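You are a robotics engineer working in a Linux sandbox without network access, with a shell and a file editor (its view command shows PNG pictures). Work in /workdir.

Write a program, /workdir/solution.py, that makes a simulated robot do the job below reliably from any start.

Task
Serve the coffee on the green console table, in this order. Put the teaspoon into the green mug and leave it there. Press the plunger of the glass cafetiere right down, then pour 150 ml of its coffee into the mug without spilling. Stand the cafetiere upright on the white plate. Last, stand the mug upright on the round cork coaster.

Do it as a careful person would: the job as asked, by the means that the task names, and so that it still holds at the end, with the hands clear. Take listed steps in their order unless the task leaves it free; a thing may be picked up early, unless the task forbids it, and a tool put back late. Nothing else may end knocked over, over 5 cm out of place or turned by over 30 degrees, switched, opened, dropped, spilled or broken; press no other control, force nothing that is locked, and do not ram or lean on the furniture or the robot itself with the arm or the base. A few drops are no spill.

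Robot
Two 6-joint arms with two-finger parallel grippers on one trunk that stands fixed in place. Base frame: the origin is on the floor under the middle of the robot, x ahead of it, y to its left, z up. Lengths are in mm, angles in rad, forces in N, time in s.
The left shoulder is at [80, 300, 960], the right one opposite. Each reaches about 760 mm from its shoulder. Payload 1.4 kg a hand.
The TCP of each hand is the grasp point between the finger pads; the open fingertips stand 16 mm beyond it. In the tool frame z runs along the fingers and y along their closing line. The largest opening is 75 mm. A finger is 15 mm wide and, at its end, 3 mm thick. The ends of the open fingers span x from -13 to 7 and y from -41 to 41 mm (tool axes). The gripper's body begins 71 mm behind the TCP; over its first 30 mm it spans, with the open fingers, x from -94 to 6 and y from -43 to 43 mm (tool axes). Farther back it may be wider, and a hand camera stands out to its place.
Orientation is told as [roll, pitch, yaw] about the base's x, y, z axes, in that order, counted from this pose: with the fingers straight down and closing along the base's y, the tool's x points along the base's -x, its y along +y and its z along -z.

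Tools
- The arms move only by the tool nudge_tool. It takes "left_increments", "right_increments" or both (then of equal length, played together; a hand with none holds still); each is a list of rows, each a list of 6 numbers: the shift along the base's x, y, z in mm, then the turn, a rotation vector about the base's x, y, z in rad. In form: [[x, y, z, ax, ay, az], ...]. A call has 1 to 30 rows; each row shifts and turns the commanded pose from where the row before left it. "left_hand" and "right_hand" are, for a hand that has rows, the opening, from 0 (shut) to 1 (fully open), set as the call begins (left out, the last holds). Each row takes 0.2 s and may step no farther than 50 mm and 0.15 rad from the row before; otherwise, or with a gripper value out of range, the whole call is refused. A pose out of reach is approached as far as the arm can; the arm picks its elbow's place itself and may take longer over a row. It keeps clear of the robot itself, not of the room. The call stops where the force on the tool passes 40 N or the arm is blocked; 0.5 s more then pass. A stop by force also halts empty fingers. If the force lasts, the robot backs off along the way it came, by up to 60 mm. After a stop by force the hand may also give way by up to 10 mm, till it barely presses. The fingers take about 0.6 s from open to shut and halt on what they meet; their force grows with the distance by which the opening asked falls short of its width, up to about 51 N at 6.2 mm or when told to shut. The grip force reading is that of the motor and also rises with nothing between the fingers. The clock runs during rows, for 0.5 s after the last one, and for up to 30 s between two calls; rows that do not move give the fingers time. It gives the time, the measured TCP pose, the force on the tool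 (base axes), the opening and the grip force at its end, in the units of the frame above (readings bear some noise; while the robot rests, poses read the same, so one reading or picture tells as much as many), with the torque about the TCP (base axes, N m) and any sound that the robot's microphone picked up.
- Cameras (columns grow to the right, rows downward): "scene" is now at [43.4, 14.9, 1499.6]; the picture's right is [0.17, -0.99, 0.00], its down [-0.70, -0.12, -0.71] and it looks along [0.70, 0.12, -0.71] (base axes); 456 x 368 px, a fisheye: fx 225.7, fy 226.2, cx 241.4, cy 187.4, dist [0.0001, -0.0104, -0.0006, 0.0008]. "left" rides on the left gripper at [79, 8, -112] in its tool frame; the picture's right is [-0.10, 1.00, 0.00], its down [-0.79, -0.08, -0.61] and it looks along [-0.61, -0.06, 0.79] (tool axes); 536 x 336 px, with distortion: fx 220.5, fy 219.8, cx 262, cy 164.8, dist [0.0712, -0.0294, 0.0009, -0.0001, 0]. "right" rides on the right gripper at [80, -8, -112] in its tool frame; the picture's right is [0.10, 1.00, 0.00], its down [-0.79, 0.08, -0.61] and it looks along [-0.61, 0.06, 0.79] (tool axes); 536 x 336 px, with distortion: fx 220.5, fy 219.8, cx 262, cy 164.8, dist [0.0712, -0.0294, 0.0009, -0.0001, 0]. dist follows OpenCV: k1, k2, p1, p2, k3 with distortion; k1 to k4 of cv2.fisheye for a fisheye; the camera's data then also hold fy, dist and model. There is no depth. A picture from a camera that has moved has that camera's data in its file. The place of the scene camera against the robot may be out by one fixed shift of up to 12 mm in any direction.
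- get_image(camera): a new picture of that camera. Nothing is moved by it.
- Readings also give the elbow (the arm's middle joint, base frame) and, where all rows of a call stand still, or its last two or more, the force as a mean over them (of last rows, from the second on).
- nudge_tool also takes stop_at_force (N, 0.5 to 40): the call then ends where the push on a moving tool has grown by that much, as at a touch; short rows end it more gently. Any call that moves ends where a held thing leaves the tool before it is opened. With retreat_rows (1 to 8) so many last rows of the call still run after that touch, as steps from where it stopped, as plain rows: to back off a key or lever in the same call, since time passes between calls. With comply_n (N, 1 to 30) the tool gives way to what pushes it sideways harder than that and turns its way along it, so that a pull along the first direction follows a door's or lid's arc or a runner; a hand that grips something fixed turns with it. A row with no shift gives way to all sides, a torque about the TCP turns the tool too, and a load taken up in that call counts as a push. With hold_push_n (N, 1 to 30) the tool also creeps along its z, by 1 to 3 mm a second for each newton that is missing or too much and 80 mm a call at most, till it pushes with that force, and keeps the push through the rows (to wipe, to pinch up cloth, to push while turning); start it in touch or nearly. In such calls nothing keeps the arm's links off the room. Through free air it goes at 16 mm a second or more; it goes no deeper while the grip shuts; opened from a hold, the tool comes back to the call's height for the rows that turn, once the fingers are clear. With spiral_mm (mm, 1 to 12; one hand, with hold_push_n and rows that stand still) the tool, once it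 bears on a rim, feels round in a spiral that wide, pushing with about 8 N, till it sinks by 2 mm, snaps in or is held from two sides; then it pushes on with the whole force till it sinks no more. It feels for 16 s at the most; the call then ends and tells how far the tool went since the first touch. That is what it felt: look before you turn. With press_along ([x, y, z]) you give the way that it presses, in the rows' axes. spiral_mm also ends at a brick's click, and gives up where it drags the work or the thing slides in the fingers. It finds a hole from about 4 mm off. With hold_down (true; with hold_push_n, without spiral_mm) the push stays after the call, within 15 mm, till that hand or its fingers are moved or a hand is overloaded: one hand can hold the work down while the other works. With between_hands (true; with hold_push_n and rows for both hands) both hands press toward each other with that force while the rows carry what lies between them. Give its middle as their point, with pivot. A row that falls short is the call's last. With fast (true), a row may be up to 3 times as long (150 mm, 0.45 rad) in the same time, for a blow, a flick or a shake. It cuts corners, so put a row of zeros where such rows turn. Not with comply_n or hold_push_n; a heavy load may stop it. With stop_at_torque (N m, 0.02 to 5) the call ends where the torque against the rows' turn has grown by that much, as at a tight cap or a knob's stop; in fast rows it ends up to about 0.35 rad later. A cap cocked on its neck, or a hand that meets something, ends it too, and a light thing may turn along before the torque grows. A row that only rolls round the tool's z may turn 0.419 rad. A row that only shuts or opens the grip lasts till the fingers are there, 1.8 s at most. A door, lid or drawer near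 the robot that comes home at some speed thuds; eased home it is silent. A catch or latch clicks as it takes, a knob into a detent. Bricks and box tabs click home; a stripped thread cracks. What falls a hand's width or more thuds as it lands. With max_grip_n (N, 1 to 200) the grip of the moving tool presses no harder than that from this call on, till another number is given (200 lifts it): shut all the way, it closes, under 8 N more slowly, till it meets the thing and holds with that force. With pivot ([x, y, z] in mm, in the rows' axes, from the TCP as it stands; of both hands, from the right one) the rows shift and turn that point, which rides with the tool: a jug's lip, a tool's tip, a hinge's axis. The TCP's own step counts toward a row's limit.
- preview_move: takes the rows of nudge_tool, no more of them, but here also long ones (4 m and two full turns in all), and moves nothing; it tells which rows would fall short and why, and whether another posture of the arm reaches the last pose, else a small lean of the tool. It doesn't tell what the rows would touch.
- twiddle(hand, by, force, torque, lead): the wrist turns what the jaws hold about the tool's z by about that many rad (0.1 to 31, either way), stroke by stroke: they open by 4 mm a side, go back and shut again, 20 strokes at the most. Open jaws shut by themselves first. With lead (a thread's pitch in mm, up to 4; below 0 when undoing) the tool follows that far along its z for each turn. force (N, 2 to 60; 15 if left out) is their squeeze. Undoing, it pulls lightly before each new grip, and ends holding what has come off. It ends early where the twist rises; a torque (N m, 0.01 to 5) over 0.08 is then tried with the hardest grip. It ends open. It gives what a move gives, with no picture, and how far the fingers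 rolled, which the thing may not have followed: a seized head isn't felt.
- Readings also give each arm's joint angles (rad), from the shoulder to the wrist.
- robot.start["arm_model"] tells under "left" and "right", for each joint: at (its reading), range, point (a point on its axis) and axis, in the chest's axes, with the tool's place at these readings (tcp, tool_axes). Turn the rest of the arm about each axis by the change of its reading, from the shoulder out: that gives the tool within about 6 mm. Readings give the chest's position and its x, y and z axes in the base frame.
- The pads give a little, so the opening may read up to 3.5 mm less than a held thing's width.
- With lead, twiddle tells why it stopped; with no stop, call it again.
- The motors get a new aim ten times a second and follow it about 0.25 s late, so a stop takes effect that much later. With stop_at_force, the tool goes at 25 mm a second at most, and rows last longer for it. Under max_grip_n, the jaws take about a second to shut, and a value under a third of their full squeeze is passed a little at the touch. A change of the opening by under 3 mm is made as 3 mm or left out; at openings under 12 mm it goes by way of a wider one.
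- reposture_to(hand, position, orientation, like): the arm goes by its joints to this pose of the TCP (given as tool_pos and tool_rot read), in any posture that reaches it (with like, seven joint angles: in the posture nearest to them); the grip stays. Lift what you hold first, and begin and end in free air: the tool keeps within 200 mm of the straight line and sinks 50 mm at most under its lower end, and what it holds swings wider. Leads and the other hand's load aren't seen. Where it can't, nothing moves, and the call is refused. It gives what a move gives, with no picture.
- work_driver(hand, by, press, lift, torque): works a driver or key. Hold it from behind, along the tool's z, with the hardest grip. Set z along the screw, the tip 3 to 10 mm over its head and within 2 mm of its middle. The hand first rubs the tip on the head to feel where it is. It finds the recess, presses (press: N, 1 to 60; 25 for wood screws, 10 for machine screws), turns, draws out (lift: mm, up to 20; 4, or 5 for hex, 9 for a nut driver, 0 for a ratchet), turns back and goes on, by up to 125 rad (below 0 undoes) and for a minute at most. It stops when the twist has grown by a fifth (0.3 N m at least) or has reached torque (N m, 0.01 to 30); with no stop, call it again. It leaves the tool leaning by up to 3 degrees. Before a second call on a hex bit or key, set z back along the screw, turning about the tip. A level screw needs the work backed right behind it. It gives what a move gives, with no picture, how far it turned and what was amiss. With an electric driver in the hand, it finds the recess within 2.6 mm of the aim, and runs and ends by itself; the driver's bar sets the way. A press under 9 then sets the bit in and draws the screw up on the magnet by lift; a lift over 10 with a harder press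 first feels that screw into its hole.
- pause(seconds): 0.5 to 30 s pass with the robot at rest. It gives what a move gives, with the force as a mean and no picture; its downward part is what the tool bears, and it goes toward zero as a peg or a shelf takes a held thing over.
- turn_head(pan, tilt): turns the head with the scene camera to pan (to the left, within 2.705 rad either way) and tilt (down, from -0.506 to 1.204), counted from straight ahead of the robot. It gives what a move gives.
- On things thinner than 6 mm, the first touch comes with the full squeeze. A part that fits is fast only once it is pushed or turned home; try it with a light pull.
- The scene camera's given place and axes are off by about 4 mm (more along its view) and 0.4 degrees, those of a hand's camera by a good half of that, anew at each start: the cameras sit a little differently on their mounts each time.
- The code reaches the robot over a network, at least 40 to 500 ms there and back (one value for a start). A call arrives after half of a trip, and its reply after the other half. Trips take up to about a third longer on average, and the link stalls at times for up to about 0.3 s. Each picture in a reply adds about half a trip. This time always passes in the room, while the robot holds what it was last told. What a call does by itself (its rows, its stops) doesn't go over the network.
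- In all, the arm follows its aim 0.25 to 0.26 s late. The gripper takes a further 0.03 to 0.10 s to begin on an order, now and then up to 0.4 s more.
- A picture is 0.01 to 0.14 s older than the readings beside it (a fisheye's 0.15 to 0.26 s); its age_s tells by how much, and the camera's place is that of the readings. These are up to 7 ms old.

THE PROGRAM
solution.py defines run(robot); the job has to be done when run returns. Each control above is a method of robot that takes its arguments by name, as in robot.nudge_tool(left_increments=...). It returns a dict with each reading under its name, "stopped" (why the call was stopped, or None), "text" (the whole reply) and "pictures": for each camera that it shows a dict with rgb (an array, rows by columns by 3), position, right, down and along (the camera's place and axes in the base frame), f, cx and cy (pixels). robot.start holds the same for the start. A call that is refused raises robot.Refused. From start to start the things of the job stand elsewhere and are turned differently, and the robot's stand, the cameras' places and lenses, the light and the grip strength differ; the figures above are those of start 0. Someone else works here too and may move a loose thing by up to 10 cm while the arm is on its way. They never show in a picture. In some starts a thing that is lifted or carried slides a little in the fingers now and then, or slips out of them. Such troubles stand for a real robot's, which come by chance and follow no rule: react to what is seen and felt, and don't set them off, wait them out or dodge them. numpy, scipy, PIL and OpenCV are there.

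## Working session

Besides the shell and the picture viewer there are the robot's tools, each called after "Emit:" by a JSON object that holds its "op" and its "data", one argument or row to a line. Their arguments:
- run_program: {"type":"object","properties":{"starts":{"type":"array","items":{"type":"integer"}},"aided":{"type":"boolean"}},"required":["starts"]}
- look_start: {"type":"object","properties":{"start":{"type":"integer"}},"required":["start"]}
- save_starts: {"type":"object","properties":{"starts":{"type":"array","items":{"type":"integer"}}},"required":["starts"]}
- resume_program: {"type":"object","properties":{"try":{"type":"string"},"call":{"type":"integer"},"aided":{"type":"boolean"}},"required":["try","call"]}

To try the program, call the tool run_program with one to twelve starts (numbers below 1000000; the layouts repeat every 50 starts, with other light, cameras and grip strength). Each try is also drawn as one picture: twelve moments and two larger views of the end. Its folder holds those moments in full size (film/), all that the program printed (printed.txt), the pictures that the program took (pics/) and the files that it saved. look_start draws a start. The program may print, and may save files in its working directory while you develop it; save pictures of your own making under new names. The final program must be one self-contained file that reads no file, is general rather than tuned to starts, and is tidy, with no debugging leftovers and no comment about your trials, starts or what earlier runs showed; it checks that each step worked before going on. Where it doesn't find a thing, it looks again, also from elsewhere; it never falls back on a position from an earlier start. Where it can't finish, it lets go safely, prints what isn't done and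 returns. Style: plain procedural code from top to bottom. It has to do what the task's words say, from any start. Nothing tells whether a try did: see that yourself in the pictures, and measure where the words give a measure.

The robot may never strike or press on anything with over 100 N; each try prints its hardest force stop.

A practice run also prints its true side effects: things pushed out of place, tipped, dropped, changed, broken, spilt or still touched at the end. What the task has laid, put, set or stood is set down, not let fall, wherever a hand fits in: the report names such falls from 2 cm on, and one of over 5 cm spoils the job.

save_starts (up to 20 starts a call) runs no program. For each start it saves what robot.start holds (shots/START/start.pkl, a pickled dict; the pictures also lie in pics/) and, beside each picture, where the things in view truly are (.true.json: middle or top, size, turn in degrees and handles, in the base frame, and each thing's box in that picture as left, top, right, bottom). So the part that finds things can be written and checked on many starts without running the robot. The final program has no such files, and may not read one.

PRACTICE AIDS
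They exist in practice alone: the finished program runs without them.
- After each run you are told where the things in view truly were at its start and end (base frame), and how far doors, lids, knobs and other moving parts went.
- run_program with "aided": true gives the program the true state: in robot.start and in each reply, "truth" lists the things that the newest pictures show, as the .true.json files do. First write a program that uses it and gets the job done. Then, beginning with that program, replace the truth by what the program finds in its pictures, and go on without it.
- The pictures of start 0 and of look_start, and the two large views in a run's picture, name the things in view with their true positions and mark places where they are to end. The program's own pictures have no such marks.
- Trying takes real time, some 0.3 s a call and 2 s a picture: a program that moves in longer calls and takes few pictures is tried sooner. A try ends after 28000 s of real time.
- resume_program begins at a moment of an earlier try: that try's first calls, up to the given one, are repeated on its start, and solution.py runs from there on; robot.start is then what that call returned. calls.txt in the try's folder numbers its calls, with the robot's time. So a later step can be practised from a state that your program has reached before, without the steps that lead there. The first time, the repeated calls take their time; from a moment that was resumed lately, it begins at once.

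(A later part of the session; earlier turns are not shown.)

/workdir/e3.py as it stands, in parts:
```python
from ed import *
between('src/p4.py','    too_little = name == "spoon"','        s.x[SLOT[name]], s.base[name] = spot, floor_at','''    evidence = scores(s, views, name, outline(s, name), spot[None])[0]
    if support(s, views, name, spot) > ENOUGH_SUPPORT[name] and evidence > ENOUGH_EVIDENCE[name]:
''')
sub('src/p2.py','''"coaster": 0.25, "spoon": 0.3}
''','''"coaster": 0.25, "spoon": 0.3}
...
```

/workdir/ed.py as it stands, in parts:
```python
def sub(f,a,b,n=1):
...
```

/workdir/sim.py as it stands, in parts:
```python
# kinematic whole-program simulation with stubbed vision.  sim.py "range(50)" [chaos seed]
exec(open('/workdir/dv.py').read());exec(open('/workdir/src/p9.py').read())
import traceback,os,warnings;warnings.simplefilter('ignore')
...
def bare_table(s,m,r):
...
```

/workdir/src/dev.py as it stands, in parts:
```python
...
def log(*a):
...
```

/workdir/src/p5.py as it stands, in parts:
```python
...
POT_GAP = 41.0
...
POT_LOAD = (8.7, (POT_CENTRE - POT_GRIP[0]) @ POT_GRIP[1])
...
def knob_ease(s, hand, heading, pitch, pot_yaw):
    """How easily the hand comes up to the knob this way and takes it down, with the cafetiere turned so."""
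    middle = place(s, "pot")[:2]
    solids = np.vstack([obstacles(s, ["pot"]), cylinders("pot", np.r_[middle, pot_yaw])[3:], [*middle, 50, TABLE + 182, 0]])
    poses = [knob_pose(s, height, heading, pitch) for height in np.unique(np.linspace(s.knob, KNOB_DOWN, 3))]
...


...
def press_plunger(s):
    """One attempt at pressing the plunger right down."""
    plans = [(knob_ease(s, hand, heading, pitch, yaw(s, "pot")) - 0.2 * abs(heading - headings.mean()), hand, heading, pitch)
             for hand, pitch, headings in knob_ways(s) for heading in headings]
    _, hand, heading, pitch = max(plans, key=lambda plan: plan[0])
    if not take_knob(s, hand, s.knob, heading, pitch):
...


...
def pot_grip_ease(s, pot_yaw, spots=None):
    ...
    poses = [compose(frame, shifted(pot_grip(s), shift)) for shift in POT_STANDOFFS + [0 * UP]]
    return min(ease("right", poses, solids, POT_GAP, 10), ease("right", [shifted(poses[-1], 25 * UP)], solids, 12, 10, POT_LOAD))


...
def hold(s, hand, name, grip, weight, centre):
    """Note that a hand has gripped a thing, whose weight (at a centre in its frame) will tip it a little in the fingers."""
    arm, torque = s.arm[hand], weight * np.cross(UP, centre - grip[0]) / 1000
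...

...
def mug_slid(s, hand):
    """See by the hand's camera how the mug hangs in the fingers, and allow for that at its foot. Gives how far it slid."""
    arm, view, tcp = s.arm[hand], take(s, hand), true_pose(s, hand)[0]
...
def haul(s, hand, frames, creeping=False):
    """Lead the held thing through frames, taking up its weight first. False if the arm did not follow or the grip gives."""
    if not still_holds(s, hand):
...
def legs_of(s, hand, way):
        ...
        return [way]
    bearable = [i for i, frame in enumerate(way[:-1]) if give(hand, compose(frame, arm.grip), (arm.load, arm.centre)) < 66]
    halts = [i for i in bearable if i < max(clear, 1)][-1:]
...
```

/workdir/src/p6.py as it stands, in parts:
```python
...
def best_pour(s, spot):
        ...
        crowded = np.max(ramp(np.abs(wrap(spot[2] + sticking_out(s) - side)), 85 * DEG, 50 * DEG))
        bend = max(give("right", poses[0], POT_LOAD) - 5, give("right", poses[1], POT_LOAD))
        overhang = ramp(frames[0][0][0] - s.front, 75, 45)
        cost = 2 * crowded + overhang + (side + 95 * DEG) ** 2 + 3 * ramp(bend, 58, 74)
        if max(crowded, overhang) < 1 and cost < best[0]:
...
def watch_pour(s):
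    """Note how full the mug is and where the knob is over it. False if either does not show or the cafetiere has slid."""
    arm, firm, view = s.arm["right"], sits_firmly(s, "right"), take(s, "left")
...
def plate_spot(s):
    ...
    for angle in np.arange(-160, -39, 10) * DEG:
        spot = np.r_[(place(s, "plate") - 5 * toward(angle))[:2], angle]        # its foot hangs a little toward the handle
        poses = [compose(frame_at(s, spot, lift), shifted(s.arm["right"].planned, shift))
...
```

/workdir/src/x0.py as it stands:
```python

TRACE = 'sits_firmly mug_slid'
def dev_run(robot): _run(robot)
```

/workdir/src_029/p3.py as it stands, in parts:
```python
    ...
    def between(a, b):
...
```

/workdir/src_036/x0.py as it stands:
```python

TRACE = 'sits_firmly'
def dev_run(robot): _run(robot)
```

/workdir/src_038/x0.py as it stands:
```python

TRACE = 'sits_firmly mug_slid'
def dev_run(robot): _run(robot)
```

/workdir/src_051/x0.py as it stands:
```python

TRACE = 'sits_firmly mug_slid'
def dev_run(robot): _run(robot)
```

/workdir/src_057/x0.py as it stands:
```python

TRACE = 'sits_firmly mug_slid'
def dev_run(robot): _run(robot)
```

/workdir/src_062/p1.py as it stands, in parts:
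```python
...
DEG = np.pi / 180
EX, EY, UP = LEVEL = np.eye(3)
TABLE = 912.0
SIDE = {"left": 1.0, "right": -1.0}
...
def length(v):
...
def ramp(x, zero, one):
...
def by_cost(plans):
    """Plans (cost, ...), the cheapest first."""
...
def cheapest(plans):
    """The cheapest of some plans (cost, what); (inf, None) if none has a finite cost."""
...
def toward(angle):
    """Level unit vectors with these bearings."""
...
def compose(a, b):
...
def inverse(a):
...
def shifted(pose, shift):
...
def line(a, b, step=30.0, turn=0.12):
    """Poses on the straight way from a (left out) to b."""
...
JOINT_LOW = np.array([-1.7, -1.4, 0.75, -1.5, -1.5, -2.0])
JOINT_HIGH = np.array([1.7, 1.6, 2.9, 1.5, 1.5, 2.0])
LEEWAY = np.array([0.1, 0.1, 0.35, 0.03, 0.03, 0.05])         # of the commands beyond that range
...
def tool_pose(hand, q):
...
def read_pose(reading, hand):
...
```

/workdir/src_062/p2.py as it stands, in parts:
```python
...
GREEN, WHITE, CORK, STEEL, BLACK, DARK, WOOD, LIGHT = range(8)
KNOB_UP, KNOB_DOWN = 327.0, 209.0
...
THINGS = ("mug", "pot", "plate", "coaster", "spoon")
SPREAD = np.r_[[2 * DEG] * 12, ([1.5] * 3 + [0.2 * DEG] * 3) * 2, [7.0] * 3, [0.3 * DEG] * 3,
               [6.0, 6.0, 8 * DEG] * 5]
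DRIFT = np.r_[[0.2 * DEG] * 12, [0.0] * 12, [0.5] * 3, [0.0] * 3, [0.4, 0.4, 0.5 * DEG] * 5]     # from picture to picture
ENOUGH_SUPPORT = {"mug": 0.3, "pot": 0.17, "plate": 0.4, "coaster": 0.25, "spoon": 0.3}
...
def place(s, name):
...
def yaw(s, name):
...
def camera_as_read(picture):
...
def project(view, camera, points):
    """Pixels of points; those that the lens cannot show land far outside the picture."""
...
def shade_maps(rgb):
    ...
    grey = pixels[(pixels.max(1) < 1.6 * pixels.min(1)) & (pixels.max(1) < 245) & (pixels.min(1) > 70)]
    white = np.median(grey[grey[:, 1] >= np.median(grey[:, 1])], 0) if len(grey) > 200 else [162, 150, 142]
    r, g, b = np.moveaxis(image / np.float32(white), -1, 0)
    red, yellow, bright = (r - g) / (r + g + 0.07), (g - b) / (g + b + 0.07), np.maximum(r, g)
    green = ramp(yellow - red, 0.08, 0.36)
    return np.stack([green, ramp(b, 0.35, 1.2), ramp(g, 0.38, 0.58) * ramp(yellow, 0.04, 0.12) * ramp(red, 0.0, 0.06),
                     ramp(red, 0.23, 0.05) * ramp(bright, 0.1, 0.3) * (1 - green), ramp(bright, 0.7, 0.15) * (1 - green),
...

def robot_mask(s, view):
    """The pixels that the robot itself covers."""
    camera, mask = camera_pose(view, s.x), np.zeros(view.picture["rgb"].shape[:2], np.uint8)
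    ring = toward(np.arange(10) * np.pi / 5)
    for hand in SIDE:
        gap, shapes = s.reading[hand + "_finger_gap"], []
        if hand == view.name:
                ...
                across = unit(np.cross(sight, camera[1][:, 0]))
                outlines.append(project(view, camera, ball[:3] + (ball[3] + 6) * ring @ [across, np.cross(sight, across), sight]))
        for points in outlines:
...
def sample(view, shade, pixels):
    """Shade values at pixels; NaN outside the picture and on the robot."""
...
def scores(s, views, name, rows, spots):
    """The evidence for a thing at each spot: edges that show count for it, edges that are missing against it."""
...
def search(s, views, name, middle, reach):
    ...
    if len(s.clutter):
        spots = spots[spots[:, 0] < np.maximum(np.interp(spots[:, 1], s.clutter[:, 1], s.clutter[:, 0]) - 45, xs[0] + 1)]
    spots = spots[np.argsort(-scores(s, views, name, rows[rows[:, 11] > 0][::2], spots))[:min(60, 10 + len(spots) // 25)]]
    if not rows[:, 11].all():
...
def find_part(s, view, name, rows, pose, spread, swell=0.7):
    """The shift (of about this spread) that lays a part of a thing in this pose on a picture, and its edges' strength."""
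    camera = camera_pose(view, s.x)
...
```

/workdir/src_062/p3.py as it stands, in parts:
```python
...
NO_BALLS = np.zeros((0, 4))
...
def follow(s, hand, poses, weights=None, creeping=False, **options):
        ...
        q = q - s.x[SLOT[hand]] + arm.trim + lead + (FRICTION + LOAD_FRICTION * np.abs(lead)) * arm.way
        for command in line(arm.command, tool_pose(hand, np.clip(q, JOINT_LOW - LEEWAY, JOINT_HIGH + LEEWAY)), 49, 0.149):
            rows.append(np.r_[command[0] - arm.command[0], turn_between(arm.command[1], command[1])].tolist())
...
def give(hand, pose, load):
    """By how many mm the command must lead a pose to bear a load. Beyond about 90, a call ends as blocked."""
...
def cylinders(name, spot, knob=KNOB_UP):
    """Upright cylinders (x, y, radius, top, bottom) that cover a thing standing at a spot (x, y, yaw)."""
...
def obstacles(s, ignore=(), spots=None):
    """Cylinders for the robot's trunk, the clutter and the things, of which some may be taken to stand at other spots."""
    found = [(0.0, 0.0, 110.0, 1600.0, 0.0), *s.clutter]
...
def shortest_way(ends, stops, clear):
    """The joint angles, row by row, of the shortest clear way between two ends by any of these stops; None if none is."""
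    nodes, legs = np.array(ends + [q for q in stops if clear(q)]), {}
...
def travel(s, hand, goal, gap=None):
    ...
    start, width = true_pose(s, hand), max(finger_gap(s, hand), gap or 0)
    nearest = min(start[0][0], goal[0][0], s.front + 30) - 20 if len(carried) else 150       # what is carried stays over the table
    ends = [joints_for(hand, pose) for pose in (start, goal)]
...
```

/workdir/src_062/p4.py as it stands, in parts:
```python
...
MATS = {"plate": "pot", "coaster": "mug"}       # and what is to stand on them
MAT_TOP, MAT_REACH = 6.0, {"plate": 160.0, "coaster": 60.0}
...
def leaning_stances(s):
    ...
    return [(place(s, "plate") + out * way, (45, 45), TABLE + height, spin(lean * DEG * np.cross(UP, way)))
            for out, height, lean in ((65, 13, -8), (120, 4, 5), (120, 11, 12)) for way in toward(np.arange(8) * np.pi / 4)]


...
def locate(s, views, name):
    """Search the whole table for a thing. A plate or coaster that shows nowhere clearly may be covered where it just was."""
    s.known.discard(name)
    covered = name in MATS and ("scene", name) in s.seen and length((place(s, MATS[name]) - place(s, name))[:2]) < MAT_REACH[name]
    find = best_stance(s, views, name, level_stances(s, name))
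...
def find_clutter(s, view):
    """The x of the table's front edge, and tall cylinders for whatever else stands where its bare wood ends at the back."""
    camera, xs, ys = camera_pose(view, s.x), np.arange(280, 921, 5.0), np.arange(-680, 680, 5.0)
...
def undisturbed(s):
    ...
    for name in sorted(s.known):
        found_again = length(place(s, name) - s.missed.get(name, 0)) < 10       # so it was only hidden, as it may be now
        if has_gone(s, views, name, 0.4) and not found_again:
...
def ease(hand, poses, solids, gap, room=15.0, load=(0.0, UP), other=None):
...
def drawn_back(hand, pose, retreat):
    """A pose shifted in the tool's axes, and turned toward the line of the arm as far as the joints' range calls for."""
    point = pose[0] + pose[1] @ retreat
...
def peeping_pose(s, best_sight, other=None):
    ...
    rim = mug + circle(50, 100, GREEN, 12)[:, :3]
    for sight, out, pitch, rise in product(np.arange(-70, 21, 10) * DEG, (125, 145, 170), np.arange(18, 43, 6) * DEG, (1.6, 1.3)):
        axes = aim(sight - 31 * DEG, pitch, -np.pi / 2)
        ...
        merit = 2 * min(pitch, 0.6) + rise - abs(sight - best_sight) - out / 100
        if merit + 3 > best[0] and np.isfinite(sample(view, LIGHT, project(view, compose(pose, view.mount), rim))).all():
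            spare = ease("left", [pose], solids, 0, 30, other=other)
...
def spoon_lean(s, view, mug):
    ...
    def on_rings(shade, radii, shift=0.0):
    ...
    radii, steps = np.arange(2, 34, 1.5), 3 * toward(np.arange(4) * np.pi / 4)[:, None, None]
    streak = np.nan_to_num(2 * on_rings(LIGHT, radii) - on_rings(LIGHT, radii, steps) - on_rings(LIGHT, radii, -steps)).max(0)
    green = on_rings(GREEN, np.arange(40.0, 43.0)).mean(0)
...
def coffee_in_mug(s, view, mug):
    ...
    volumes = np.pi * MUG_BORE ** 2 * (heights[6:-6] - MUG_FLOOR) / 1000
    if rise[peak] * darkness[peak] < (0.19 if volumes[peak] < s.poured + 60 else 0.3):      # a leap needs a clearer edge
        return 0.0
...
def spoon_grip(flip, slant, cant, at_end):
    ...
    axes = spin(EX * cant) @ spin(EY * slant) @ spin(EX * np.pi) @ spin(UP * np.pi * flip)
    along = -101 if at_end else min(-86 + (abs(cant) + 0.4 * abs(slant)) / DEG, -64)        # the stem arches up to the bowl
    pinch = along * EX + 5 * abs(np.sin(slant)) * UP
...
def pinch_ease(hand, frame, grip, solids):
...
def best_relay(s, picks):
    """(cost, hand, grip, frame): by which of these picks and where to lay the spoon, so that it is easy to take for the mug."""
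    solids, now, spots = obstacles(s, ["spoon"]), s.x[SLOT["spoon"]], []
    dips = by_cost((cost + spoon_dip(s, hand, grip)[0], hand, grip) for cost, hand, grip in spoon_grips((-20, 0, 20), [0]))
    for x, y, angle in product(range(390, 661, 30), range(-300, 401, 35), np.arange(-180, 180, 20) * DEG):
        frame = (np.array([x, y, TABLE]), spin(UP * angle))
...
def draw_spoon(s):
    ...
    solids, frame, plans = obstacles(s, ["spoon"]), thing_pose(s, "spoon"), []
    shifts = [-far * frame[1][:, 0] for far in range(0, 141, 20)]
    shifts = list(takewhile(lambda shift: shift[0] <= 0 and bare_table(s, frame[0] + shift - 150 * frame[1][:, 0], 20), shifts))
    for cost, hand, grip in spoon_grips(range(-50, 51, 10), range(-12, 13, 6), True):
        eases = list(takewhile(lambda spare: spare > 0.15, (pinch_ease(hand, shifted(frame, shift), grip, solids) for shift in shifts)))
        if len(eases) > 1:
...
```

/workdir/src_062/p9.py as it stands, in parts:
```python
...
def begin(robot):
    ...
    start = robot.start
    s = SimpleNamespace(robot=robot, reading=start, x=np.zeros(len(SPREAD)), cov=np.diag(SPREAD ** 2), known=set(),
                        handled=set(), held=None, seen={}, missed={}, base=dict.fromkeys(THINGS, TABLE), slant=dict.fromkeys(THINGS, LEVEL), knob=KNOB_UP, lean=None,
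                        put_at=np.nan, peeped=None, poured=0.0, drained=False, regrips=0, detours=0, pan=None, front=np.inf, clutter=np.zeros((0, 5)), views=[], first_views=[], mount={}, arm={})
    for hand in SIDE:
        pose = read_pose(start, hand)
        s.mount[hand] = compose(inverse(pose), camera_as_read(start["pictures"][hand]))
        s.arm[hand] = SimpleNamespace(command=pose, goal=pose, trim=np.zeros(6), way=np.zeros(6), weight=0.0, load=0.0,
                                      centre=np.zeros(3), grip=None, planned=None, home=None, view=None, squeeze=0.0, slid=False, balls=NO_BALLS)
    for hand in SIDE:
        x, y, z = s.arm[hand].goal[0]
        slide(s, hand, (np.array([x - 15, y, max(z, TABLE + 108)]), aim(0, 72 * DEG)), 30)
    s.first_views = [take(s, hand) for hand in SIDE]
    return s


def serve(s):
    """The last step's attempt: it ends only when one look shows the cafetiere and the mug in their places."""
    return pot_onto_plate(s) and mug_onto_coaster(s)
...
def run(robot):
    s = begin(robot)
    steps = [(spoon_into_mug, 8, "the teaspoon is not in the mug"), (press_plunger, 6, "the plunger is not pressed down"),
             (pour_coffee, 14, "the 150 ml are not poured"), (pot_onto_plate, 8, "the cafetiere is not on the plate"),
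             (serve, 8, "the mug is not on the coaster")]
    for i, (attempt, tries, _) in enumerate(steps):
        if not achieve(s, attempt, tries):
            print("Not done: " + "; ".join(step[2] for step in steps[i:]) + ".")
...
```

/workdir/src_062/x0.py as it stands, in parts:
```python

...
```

```bash
cd /workdir; rm -rf src_063; cp -r src src_063; sed -n 112,128p src/p2.py; cat > e.py <<'E'
from ed import *
f='src/p2.py'
sub(f,"DRIFT = np.r_[[0.2 * DEG] * 12, [0.0] * 12, [0.5] * 3, [0.0] * 3, [0.4, 0.4, 0.5 * DEG] * 5]     # from picture to picture",
      "DRIFT = np.r_[[0.2 * DEG] * 12, [0.0] * 12, [0.5] * 3, [0.0] * 3, [0.4, 0.4, 0.5 * DEG] * 5]     # for each picture")
between(f,"    return np.stack([green, ramp(b, 0.35, 1.2)","\n\n\ndef robot_mask",'''    white, wood = ramp(b, 0.35, 1.2), ramp(red, 0.12, 0.19)
    cork = ramp(g, 0.38, 0.58) * ramp(yellow, 0.04, 0.12) * ramp(red, 0.0, 0.06)
    steel = ramp(red, 0.23, 0.05) * ramp(bright, 0.1, 0.3) * (1 - green)
    black = ramp(bright, 0.7, 0.15) * (1 - green)
    dark = ramp(bright, 0.9, 0.3) * ramp(red, 0.25, 0.08) * (1 - green)
    return np.stack([green, white, cork, steel, black, dark, wood, np.log(bright + 0.03)])''')
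sub(f,"    white = np.median(grey[","    balance = np.median(grey[")
sub(f,"image / np.float32(white)","image / np.float32(balance)")
sub(f,"                outlines.append(project(view, camera, ball[:3] + (ball[3] + 6) * ring @ [across, np.cross(sight, across), sight]))",
"""                around = ring @ [across, np.cross(sight, across), sight]
                outlines.append(project(view, camera, ball[:3] + (ball[3] + 6) * around))""")
sub(f,"        spots = spots[spots[:, 0] < np.maximum(np.interp(spots[:, 1], s.clutter[:, 1], s.clutter[:, 0]) - 45, xs[0] + 1)]",
"""        back = np.interp(spots[:, 1], s.clutter[:, 1], s.clutter[:, 0]) - 45
        spots = spots[spots[:, 0] < np.maximum(back, xs[0] + 1)]""")
sub(f,"    spots = spots[np.argsort(-scores(s, views, name, rows[rows[:, 11] > 0][::2], spots))[:min(60, 10 + len(spots) // 25)]]",
"""    ranks = np.argsort(-scores(s, views, name, rows[rows[:, 11] > 0][::2], spots))
    spots = spots[ranks[:min(60, 10 + len(spots) // 25)]]""")
sub(f,"The shift (of about this spread) that lays a part of a thing in this pose on a picture, and its edges' strength.","The shift (of about this spread) that lays a thing's part in this pose on a picture, and its edges' strength.")
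f='src/p3.py'
sub(f,"        for command in line(arm.command, tool_pose(hand, np.clip(q, JOINT_LOW - LEEWAY, JOINT_HIGH + LEEWAY)), 49, 0.149):",
"""        q = np.clip(q, JOINT_LOW - LEEWAY, JOINT_HIGH + LEEWAY)
        for command in line(arm.command, tool_pose(hand, q), 49, 0.149):""")
sub(f,"Cylinders for the robot's trunk, the clutter and the things, of which some may be taken to stand at other spots.","Cylinders for the robot's trunk, the clutter and the things, some of which may be given other spots.")
sub(f,"The joint angles, row by row, of the shortest clear way between two ends by any of these stops; None if none is.","The joint angles, row by row, of the shortest clear way between two ends by any of these stops, or None.")
sub(f,"else 150       # what is carried stays over the table","else 150       # a load stays over the table")
f='src/p4.py'
sub(f,"""            for out, height, lean in ((65, 13, -8), (120, 4, 5), (120, 11, 12)) for way in toward(np.arange(8) * np.pi / 4)]""",
"""            for out, height, lean in ((65, 13, -8), (120, 4, 5), (120, 11, 12))
            for way in toward(np.arange(8) * np.pi / 4)]""")
sub(f,"Search the whole table for a thing. A plate or coaster that shows nowhere clearly may be covered where it just was.","Search the whole table for a thing. A plate or coaster that does not show may be covered by what stands on it.")
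sub(f,"""    covered = name in MATS and ("scene", name) in s.seen and length((place(s, MATS[name]) - place(s, name))[:2]) < MAT_REACH[name]""",
"""    covered = (name in MATS and ("scene", name) in s.seen
               and length((place(s, MATS[name]) - place(s, name))[:2]) < MAT_REACH[name])""")
sub(f,"The x of the table's front edge, and tall cylinders for whatever else stands where its bare wood ends at the back.","The x of the table's front edge, and tall cylinders for whatever stands where its bare wood ends at the back.")
sub(f,"< 10       # so it was only hidden, as it may be now","< 10       # then it was only hidden")
sub(f,"A pose shifted in the tool's axes, and turned toward the line of the arm as far as the joints' range calls for.","A pose shifted in the tool's axes, and turned toward the arm's line as far as the joints' range calls for.")
sub(f,"""    for sight, out, pitch, rise in product(np.arange(-70, 21, 10) * DEG, (125, 145, 170), np.arange(18, 43, 6) * DEG, (1.6, 1.3)):""",
"""    sights, pitches = np.arange(-70, 21, 10) * DEG, np.arange(18, 43, 6) * DEG
    for sight, out, pitch, rise in product(sights, (125, 145, 170), pitches, (1.6, 1.3)):""")
sub(f,"""        if merit + 3 > best[0] and np.isfinite(sample(view, LIGHT, project(view, compose(pose, view.mount), rim))).all():""",
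"""        camera = compose(pose, view.mount)
        if merit + 3 > best[0] and np.isfinite(sample(view, LIGHT, project(view, camera, rim))).all():""")
sub(f,"""    streak = np.nan_to_num(2 * on_rings(LIGHT, radii) - on_rings(LIGHT, radii, steps) - on_rings(LIGHT, radii, -steps)).max(0)""",
"""    beside = on_rings(LIGHT, radii, steps) + on_rings(LIGHT, radii, -steps)
    streak = np.nan_to_num(2 * on_rings(LIGHT, radii) - beside).max(0)""")
sub(f,"""    if rise[peak] * darkness[peak] < (0.19 if volumes[peak] < s.poured + 60 else 0.3):      # a leap needs a clearer edge""",
"""    if rise[peak] * darkness[peak] < (0.19 if volumes[peak] < s.poured + 60 else 0.3):      # a leap needs a clear edge""")
sub(f,"DEG, -64)        # the stem arches up to the bowl","DEG, -64)        # the stem is arched")
sub(f,"(cost, hand, grip, frame): by which of these picks and where to lay the spoon, so that it is easy to take for the mug.","(cost, hand, grip, frame): by which pick and where to lay the spoon, so that it is easy to take for the mug.")
sub(f,"""    dips = by_cost((cost + spoon_dip(s, hand, grip)[0], hand, grip) for cost, hand, grip in spoon_grips((-20, 0, 20), [0]))""",
"""    dips = by_cost((cost + spoon_dip(s, hand, grip)[0], hand, grip)
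                   for cost, hand, grip in spoon_grips((-20, 0, 20), [0]))""")
sub(f,"""    shifts = [-far * frame[1][:, 0] for far in range(0, 141, 20)]
    shifts = list(takewhile(lambda shift: shift[0] <= 0 and bare_table(s, frame[0] + shift - 150 * frame[1][:, 0], 20), shifts))""",
"""    shifts, beyond = [-far * frame[1][:, 0] for far in range(0, 141, 20)], frame[0] - 150 * frame[1][:, 0]
    shifts = list(takewhile(lambda shift: shift[0] <= 0 and bare_table(s, beyond + shift, 20), shifts))""")
sub(f,"""        eases = list(takewhile(lambda spare: spare > 0.15, (pinch_ease(hand, shifted(frame, shift), grip, solids) for shift in shifts)))""",
"""        eases = (pinch_ease(hand, shifted(frame, shift), grip, solids) for shift in shifts)
        eases = list(takewhile(lambda spare: spare > 0.15, eases))""")
f='src/p5.py'
sub(f,"""    solids = np.vstack([obstacles(s, ["pot"]), cylinders("pot", np.r_[middle, pot_yaw])[3:], [*middle, 50, TABLE + 182, 0]])""",
"""    handle, body = cylinders("pot", np.r_[middle, pot_yaw])[3:], [*middle, 50, TABLE + 182, 0]
    solids = np.vstack([obstacles(s, ["pot"]), handle, body])""")
sub(f,"""    plans = [(knob_ease(s, hand, heading, pitch, yaw(s, "pot")) - 0.2 * abs(heading - headings.mean()), hand, heading, pitch)
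             for hand, pitch, headings in knob_ways(s) for heading in headings]
    _, hand, heading, pitch = max(plans, key=lambda plan: plan[0])""",
"""    hand, heading, pitch = cheapest(
        (0.2 * abs(heading - headings.mean()) - knob_ease(s, hand, heading, pitch, yaw(s, "pot")), (hand, heading, pitch))
        for hand, pitch, headings in knob_ways(s) for heading in headings)[1]""".replace('''    hand, heading, pitch = cheapest(
        (0.2 * abs(heading - headings.mean()) - knob_ease(s, hand, heading, pitch, yaw(s, "pot")), (hand, heading, pitch))
        for hand, pitch, headings in knob_ways(s) for heading in headings)[1]''','''    plans = [(0.2 * abs(heading - headings.mean()) - knob_ease(s, hand, heading, pitch, yaw(s, "pot")),
              (hand, heading, pitch)) for hand, pitch, headings in knob_ways(s) for heading in headings]
    hand, heading, pitch = cheapest(plans)[1]'''))
sub(f,"""    return min(ease("right", poses, solids, POT_GAP, 10), ease("right", [shifted(poses[-1], 25 * UP)], solids, 12, 10, POT_LOAD))""",
"""    lifted = shifted(poses[-1], 25 * UP)
    return min(ease("right", poses, solids, POT_GAP, 10), ease("right", [lifted], solids, 12, 10, POT_LOAD))""")
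sub(f,"Note that a hand has gripped a thing, whose weight (at a centre in its frame) will tip it a little in the fingers.","Note that a hand has gripped a thing, whose weight (at a centre in its frame) will tip it in the fingers.")
sub(f,"See by the hand's camera how the mug hangs in the fingers, and allow for that at its foot. Gives how far it slid.","See by the hand's camera how the mug hangs in the fingers, and allow for that. Gives how far it slid.")
sub(f,"Lead the held thing through frames, taking up its weight first. False if the arm did not follow or the grip gives.","Lead the held thing through frames, taking up its weight first. False if the arm or the grip gives way.")
sub(f,"""    bearable = [i for i, frame in enumerate(way[:-1]) if give(hand, compose(frame, arm.grip), (arm.load, arm.centre)) < 66]""",
"""    load = arm.load, arm.centre
    bearable = [i for i, frame in enumerate(way[:-1]) if give(hand, compose(frame, arm.grip), load) < 66]""")
f='src/p6.py'
sub(f,"Note how full the mug is and where the knob is over it. False if either does not show or the cafetiere has slid.","Note how full the mug is and where the knob is over it. False if either is hidden or the cafetiere has slid.")
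sub(f,"angle]        # its foot hangs a little toward the handle","angle]        # its foot hangs toward the handle")
f='src/p9.py'
between(f,"    s = SimpleNamespace(robot=robot","    for hand in SIDE:\n        x, y, z",'''    s = SimpleNamespace(
        robot=robot, reading=start, pan=None, mount={}, arm={},
        x=np.zeros(len(SPREAD)), cov=np.diag(SPREAD ** 2),                          # the estimate and its covariance
        base=dict.fromkeys(THINGS, TABLE), slant=dict.fromkeys(THINGS, LEVEL),      # how high and how upright things stand
        front=np.inf, clutter=np.zeros((0, 5)),                                     # the table's free part
        known=set(), handled=set(), seen={}, missed={}, views=[], first_views=[],   # what the cameras have shown
        lean=None, put_at=np.nan, detours=0,                                        # the spoon
        knob=KNOB_UP, peeped=None, poured=0.0, drained=False,                       # the plunger and the coffee
        held=None, regrips=0)
    for hand in SIDE:
        pose = read_pose(start, hand)
        s.mount[hand] = compose(inverse(pose), camera_as_read(start["pictures"][hand]))
        s.arm[hand] = SimpleNamespace(
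            command=pose, goal=pose, trim=np.zeros(6), way=np.zeros(6),             # how it is driven
            weight=0.0, load=0.0, centre=np.zeros(3), balls=NO_BALLS,               # what it bears
            grip=None, planned=None, home=None, view=None, squeeze=0.0, slid=False)
'''.replace("how high and how upright things stand","how the things stand"))
sub(f,'''    steps = [(spoon_into_mug, 8, "the teaspoon is not in the mug"), (press_plunger, 6, "the plunger is not pressed down"),
             (pour_coffee, 14, "the 150 ml are not poured"), (pot_onto_plate, 8, "the cafetiere is not on the plate"),
''','''    steps = [(spoon_into_mug, 8, "the teaspoon is not in the mug"),
             (press_plunger, 6, "the plunger is not pressed down"),
             (pour_coffee, 14, "the 150 ml are not poured"),
             (pot_onto_plate, 8, "the cafetiere is not on the plate"),
''')
E
PYTHONPATH=/workdir python e.py; awk 'length>120{print FILENAME":"FNR": "$0}' src/p[1-9].py; ./build.sh; sed -n '/^def shade_maps/,/^def robot_mask/p' src/p2.py; cat > t66.py <<'E'
import pickle,numpy as np
def load(d):
    g={}
    for f in ('p1','p2','p3','p4','p5','p6','p9'): exec(open(f'/workdir/{d}/{f}.py').read(),g)
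    return g
out=[]
for d in ('src_063','src'):
    g=load(d);V,mount=pickle.load(open('runs/063_start194/views.pkl','rb'));o=[]
    for i in (2,3,4,114,40,45):
        cam,pic,rd,x,cov,known,knob,base,more=V[i]
        s=g['SimpleNamespace'](reading=rd,x=x.copy(),cov=cov.copy(),known=set(known),knob=knob,base=dict(base),mount=mount,poured=140.,put_at=0.3,**more)
        s.slant={k:g['LEVEL'] for k in s.slant}
        v=g['make_view'](s,cam,pic);o.append(np.nan_to_num(v.shades).ravel())
        o.append(g['search'](s,[v],'mug',(540,0),(220,540)))
        if i==114: o.append([g['spoon_lean'](s,v,g['place'](s,'mug')) or 0,g['coffee_in_mug'](s,v,g['place'](s,'mug'))])
    out.append(np.hstack(o))
print(np.abs(out[0]-out[1]).max())
E
export OMP_NUM_THREADS=1 OPENBLAS_NUM_THREADS=1; python t66.py; (timeout 400 python sim.py "[0,2,41,43,44]" > o1.txt &  timeout 400 python sim.py "[3,10,22,29,33,46]" 1 > o2.txt; wait); cat o1.txt o2.txt | cut -c1-190
```

```text
        shows &= ~(sticks_out & behind_cylinder(points, eye, *BODY[name]))
    return points, normal, shows


# ---------------------------------------------------------------- pictures
# One Kalman filter holds what is uncertain: the joints' offsets, the cameras' mounts and the places of the things.

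SLOT = {"left": slice(0, 6), "right": slice(6, 12), "left camera": slice(12, 18), "right camera": slice(18, 24),
        "scene camera": slice(24, 30), "mug": slice(30, 33), "pot": slice(33, 36), "spoon": slice(36, 39),
        "plate": slice(39, 42), "coaster": slice(42, 45)}
THINGS = ("mug", "pot", "plate", "coaster", "spoon")
SPREAD = np.r_[[2 * DEG] * 12, ([1.5] * 3 + [0.2 * DEG] * 3) * 2, [7.0] * 3, [0.3 * DEG] * 3,
               [6.0, 6.0, 8 * DEG] * 5]
DRIFT = np.r_[[0.2 * DEG] * 12, [0.0] * 12, [0.5] * 3, [0.0] * 3, [0.4, 0.4, 0.5 * DEG] * 5]     # from picture to picture
ENOUGH_SUPPORT = {"mug": 0.3, "pot": 0.17, "plate": 0.4, "coaster": 0.25, "spoon": 0.3}
ENOUGH_EVIDENCE = {"mug": 10.0, "pot": 12.0, "plate": 10.0, "coaster": 10.0, "spoon": 17.0}

src/p3.py:194:     nearest = min(start[0][0], goal[0][0], s.front + 30) - 20 if len(carried) else 150       # a load stays over the table
1984 solution.py
def shade_maps(rgb):
    """How much each pixel looks like each shade, after balancing the picture on its bright grey parts."""
    image = cv2.GaussianBlur(np.float32(rgb), (0, 0), 0.7)
    pixels = image[::4, ::4].reshape(-1, 3)
    grey = pixels[(pixels.max(1) < 1.6 * pixels.min(1)) & (pixels.max(1) < 245) & (pixels.min(1) > 70)]
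    balance = np.median(grey[grey[:, 1] >= np.median(grey[:, 1])], 0) if len(grey) > 200 else [162, 150, 142]
    r, g, b = np.moveaxis(image / np.float32(balance), -1, 0)
    red, yellow, bright = (r - g) / (r + g + 0.07), (g - b) / (g + b + 0.07), np.maximum(r, g)
    green = ramp(yellow - red, 0.08, 0.36)
    white, wood = ramp(b, 0.35, 1.2), ramp(red, 0.12, 0.19)
    cork = ramp(g, 0.38, 0.58) * ramp(yellow, 0.04, 0.12) * ramp(red, 0.0, 0.06)
    steel = ramp(red, 0.23, 0.05) * ramp(bright, 0.1, 0.3) * (1 - green)
    black = ramp(bright, 0.7, 0.15) * (1 - green)
    dark = ramp(bright, 0.9, 0.3) * ramp(red, 0.25, 0.08) * (1 - green)
    return np.stack([green, white, cork, steel, black, dark, wood, np.log(bright + 0.03)])


def robot_mask(s, view):
0.0
 0 ok r757 s7 11s P0.6|move0.9|EDGE109/g58,57|pl-40|legs[9, 2, 2, 2]
 2 ok r1114 s11 36s Pinf|R9.4|move3.7|Pinf|R3.0|relay|P1.2|move2.6|tw-167!|tw-87!|EDGE84/g61,61|pl-40|legs[9, 2, 1, 1, 1, 1]
41 ok r1008 s10 28s Pinf|R1.8|relay|P0.3|move2.1|tw163!|tw83!|EDGE109/g59,57|pl-40|legs[1, 8, 2, 2, 2]
43 ok r1022 s10 24s draw1|P5.8|R3.6|relay|P1.0|move1.4|tw34!|EDGE84/g61,61|pl-50|legs[9, 2, 1, 1, 1, 1]
44 ok r856 s8 19s Pinf|R2.8|relay|P1.3|move3.8|EDGE84/g61,60|pl-40|legs[9, 2, 1, 1, 1, 1]
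 3 ok r1091 s10 15s P0.6|SHOVE spoon [ 40. -15.]|P2.8|SLIP mug|move3.1|tw-74!|SLID|EDGE87/g62,61|EDGE86/g62,61|pl-40|legs[1, 8, 2, 2, 2]
10 ok r1149 s10 10s P2.8|tw73!|SLIP pot|SHOVE mug [-54.   9.]|SLID|EDGE141/g55,54|tw22!|EDGE140/g55,54|pl-50|legs[9, 2, 2, 2]
22 ok r1205 s11 10s P1.0|SHOVE mug [-47. -61.]|P0.8|tw-96!|tw-17!|lag72<pour_coffee|SLID|lag72<pour_coffee|lag70<fill_mug|SLID|EDGE176/g71,60|lag72<pour_coffee|lag70<fill_mug|lag68<fill_mug|
29 ok r1029 s10 12s P0.4|SHOVE coaster [ 31. -61.]|move2.1|SLID|EDGE84/g61,60|SLIP pot|tw34!|EDGE85/g61,60|pl-40|legs[1, 9, 2, 2, 1]
33 ok r1009 s11 31s Pinf|R1.0|SLIP spoon|P3.7|R1.1|relay|P0.5|SHOVE pot [ 52. -57.]|P0.5|SLIP spoon|P0.6|move1.2|EDGE106/g58,57|pl-50|legs[9, 2, 2, 2]
46 ok r1239 s12 28s P1.0|SHOVE mug [-71. -46.]|move4.3|SLIP mug|move3.4|tw143!|tw62!|SLID|EDGE112/g58,57|tw24!|EDGE111/g58,57|pl-40|legs[1, 8, 2, 2, 2]
```

```bash
cd /workdir; cat > e.py <<'E'
from ed import *
sub('src/p3.py',"""    nearest = min(start[0][0], goal[0][0], s.front + 30) - 20 if len(carried) else 150       # a load stays over the table
""","""    over_table = min(start[0][0], goal[0][0], s.front + 30) - 20
    nearest = over_table if len(carried) else 150
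""")
f='src/p6.py'
sub(f,"""        bend = max(give("right", poses[0], POT_LOAD) - 5, give("right", poses[1], POT_LOAD))
""","""        standing, tilted = (give("right", pose, POT_LOAD) for pose in poses[:2])
        strain = 3 * ramp(max(standing - 5, tilted), 58, 74) + 4 * ramp(standing, 64, 70)
""")
sub(f,"** 2 + 3 * ramp(bend, 58, 74)","** 2 + strain")
E
PYTHONPATH=/workdir python e.py; export OMP_NUM_THREADS=1 OPENBLAS_NUM_THREADS=1; (timeout 570 python sim.py "range(0,50,2)" > o1.txt &  timeout 570 python sim.py "range(1,50,2)" > o2.txt; wait); cat o1.txt o2.txt | sort -n | awk '{print $2}' | sort | uniq -c; cat o1.txt o2.txt | grep -E "lag|FAIL|\|!|^ ?(1|48) " | cut -c1-200
```

```text
     50 ok
48 ok r820 s8 10s P0.8|tw-94!|tw-14!|EDGE113/g61,50|pl-50|legs[1, 8, 2, 2, 2]
 1 ok r820 s8 16s P2.6|move1.5|tw-71!|EDGE84/g58,56|pl-50|legs[1, 7, 3, 2, 2]
29 ok r745 s7 10s P0.5|move2.2|EDGE84/g61,60|pl-40|legs[1, 9, 2, 2, 1]|!carry<stand_on l c95 j-0.05
```

```bash
cd /workdir; export OMP_NUM_THREADS=1 OPENBLAS_NUM_THREADS=1; (timeout 570 python sim.py "range(0,50,4)" 1 > o1.txt &  timeout 570 python sim.py "range(2,50,4)" 1 > o2.txt; wait); cat o1.txt o2.txt | sort -n | awk '{print $2}' | sort | uniq -c; cat o1.txt o2.txt | grep -E "lag|FAIL|\|!|Not" | cut -c1-300
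```

```text
     25 ok
 4 ok r1103 s11 15s P1.0|SHOVE coaster [17. 68.]|move3.2|tw-85!|EDGE59/g58,56|pl-40|legs[1, 9, 2, 2, 1]|SLID|tw24!|pl-40|legs[8, 3, 2, 2]|SLID|pl-40|legs[1, 5, 5, 4]|!carry<stand_on r c-68 j0.44
32 ok r983 s10 21s P1.5|move2.7|tw172!|tw94!|EDGE86/g62,61|pl-50|legs[9, 2, 1, 1, 1, 1]|SLID|pl-60|legs[1, 4, 4, 4, 2]|!carry<stand_on r c-31 j0.63
38 ok r1135 s11 21s P0.7|SHOVE mug [85. 41.]|!lift_mug<move_mug l c-8 j0.42|!lift_mug<move_mug l c-18 j0.43|SLIP mug|move3.2|!lift_mug<move_mug l c-8 j0.38|!lift_mug<move_mug l c-18 j0.39|move3.7|tw-85!|SLID|tw25!|EDGE58/g58,56|pl-50|legs[9, 2, 2, 2]
```

```bash
cd /workdir; ./build.sh src/x0.py
```

```text
2081 solution.py
```

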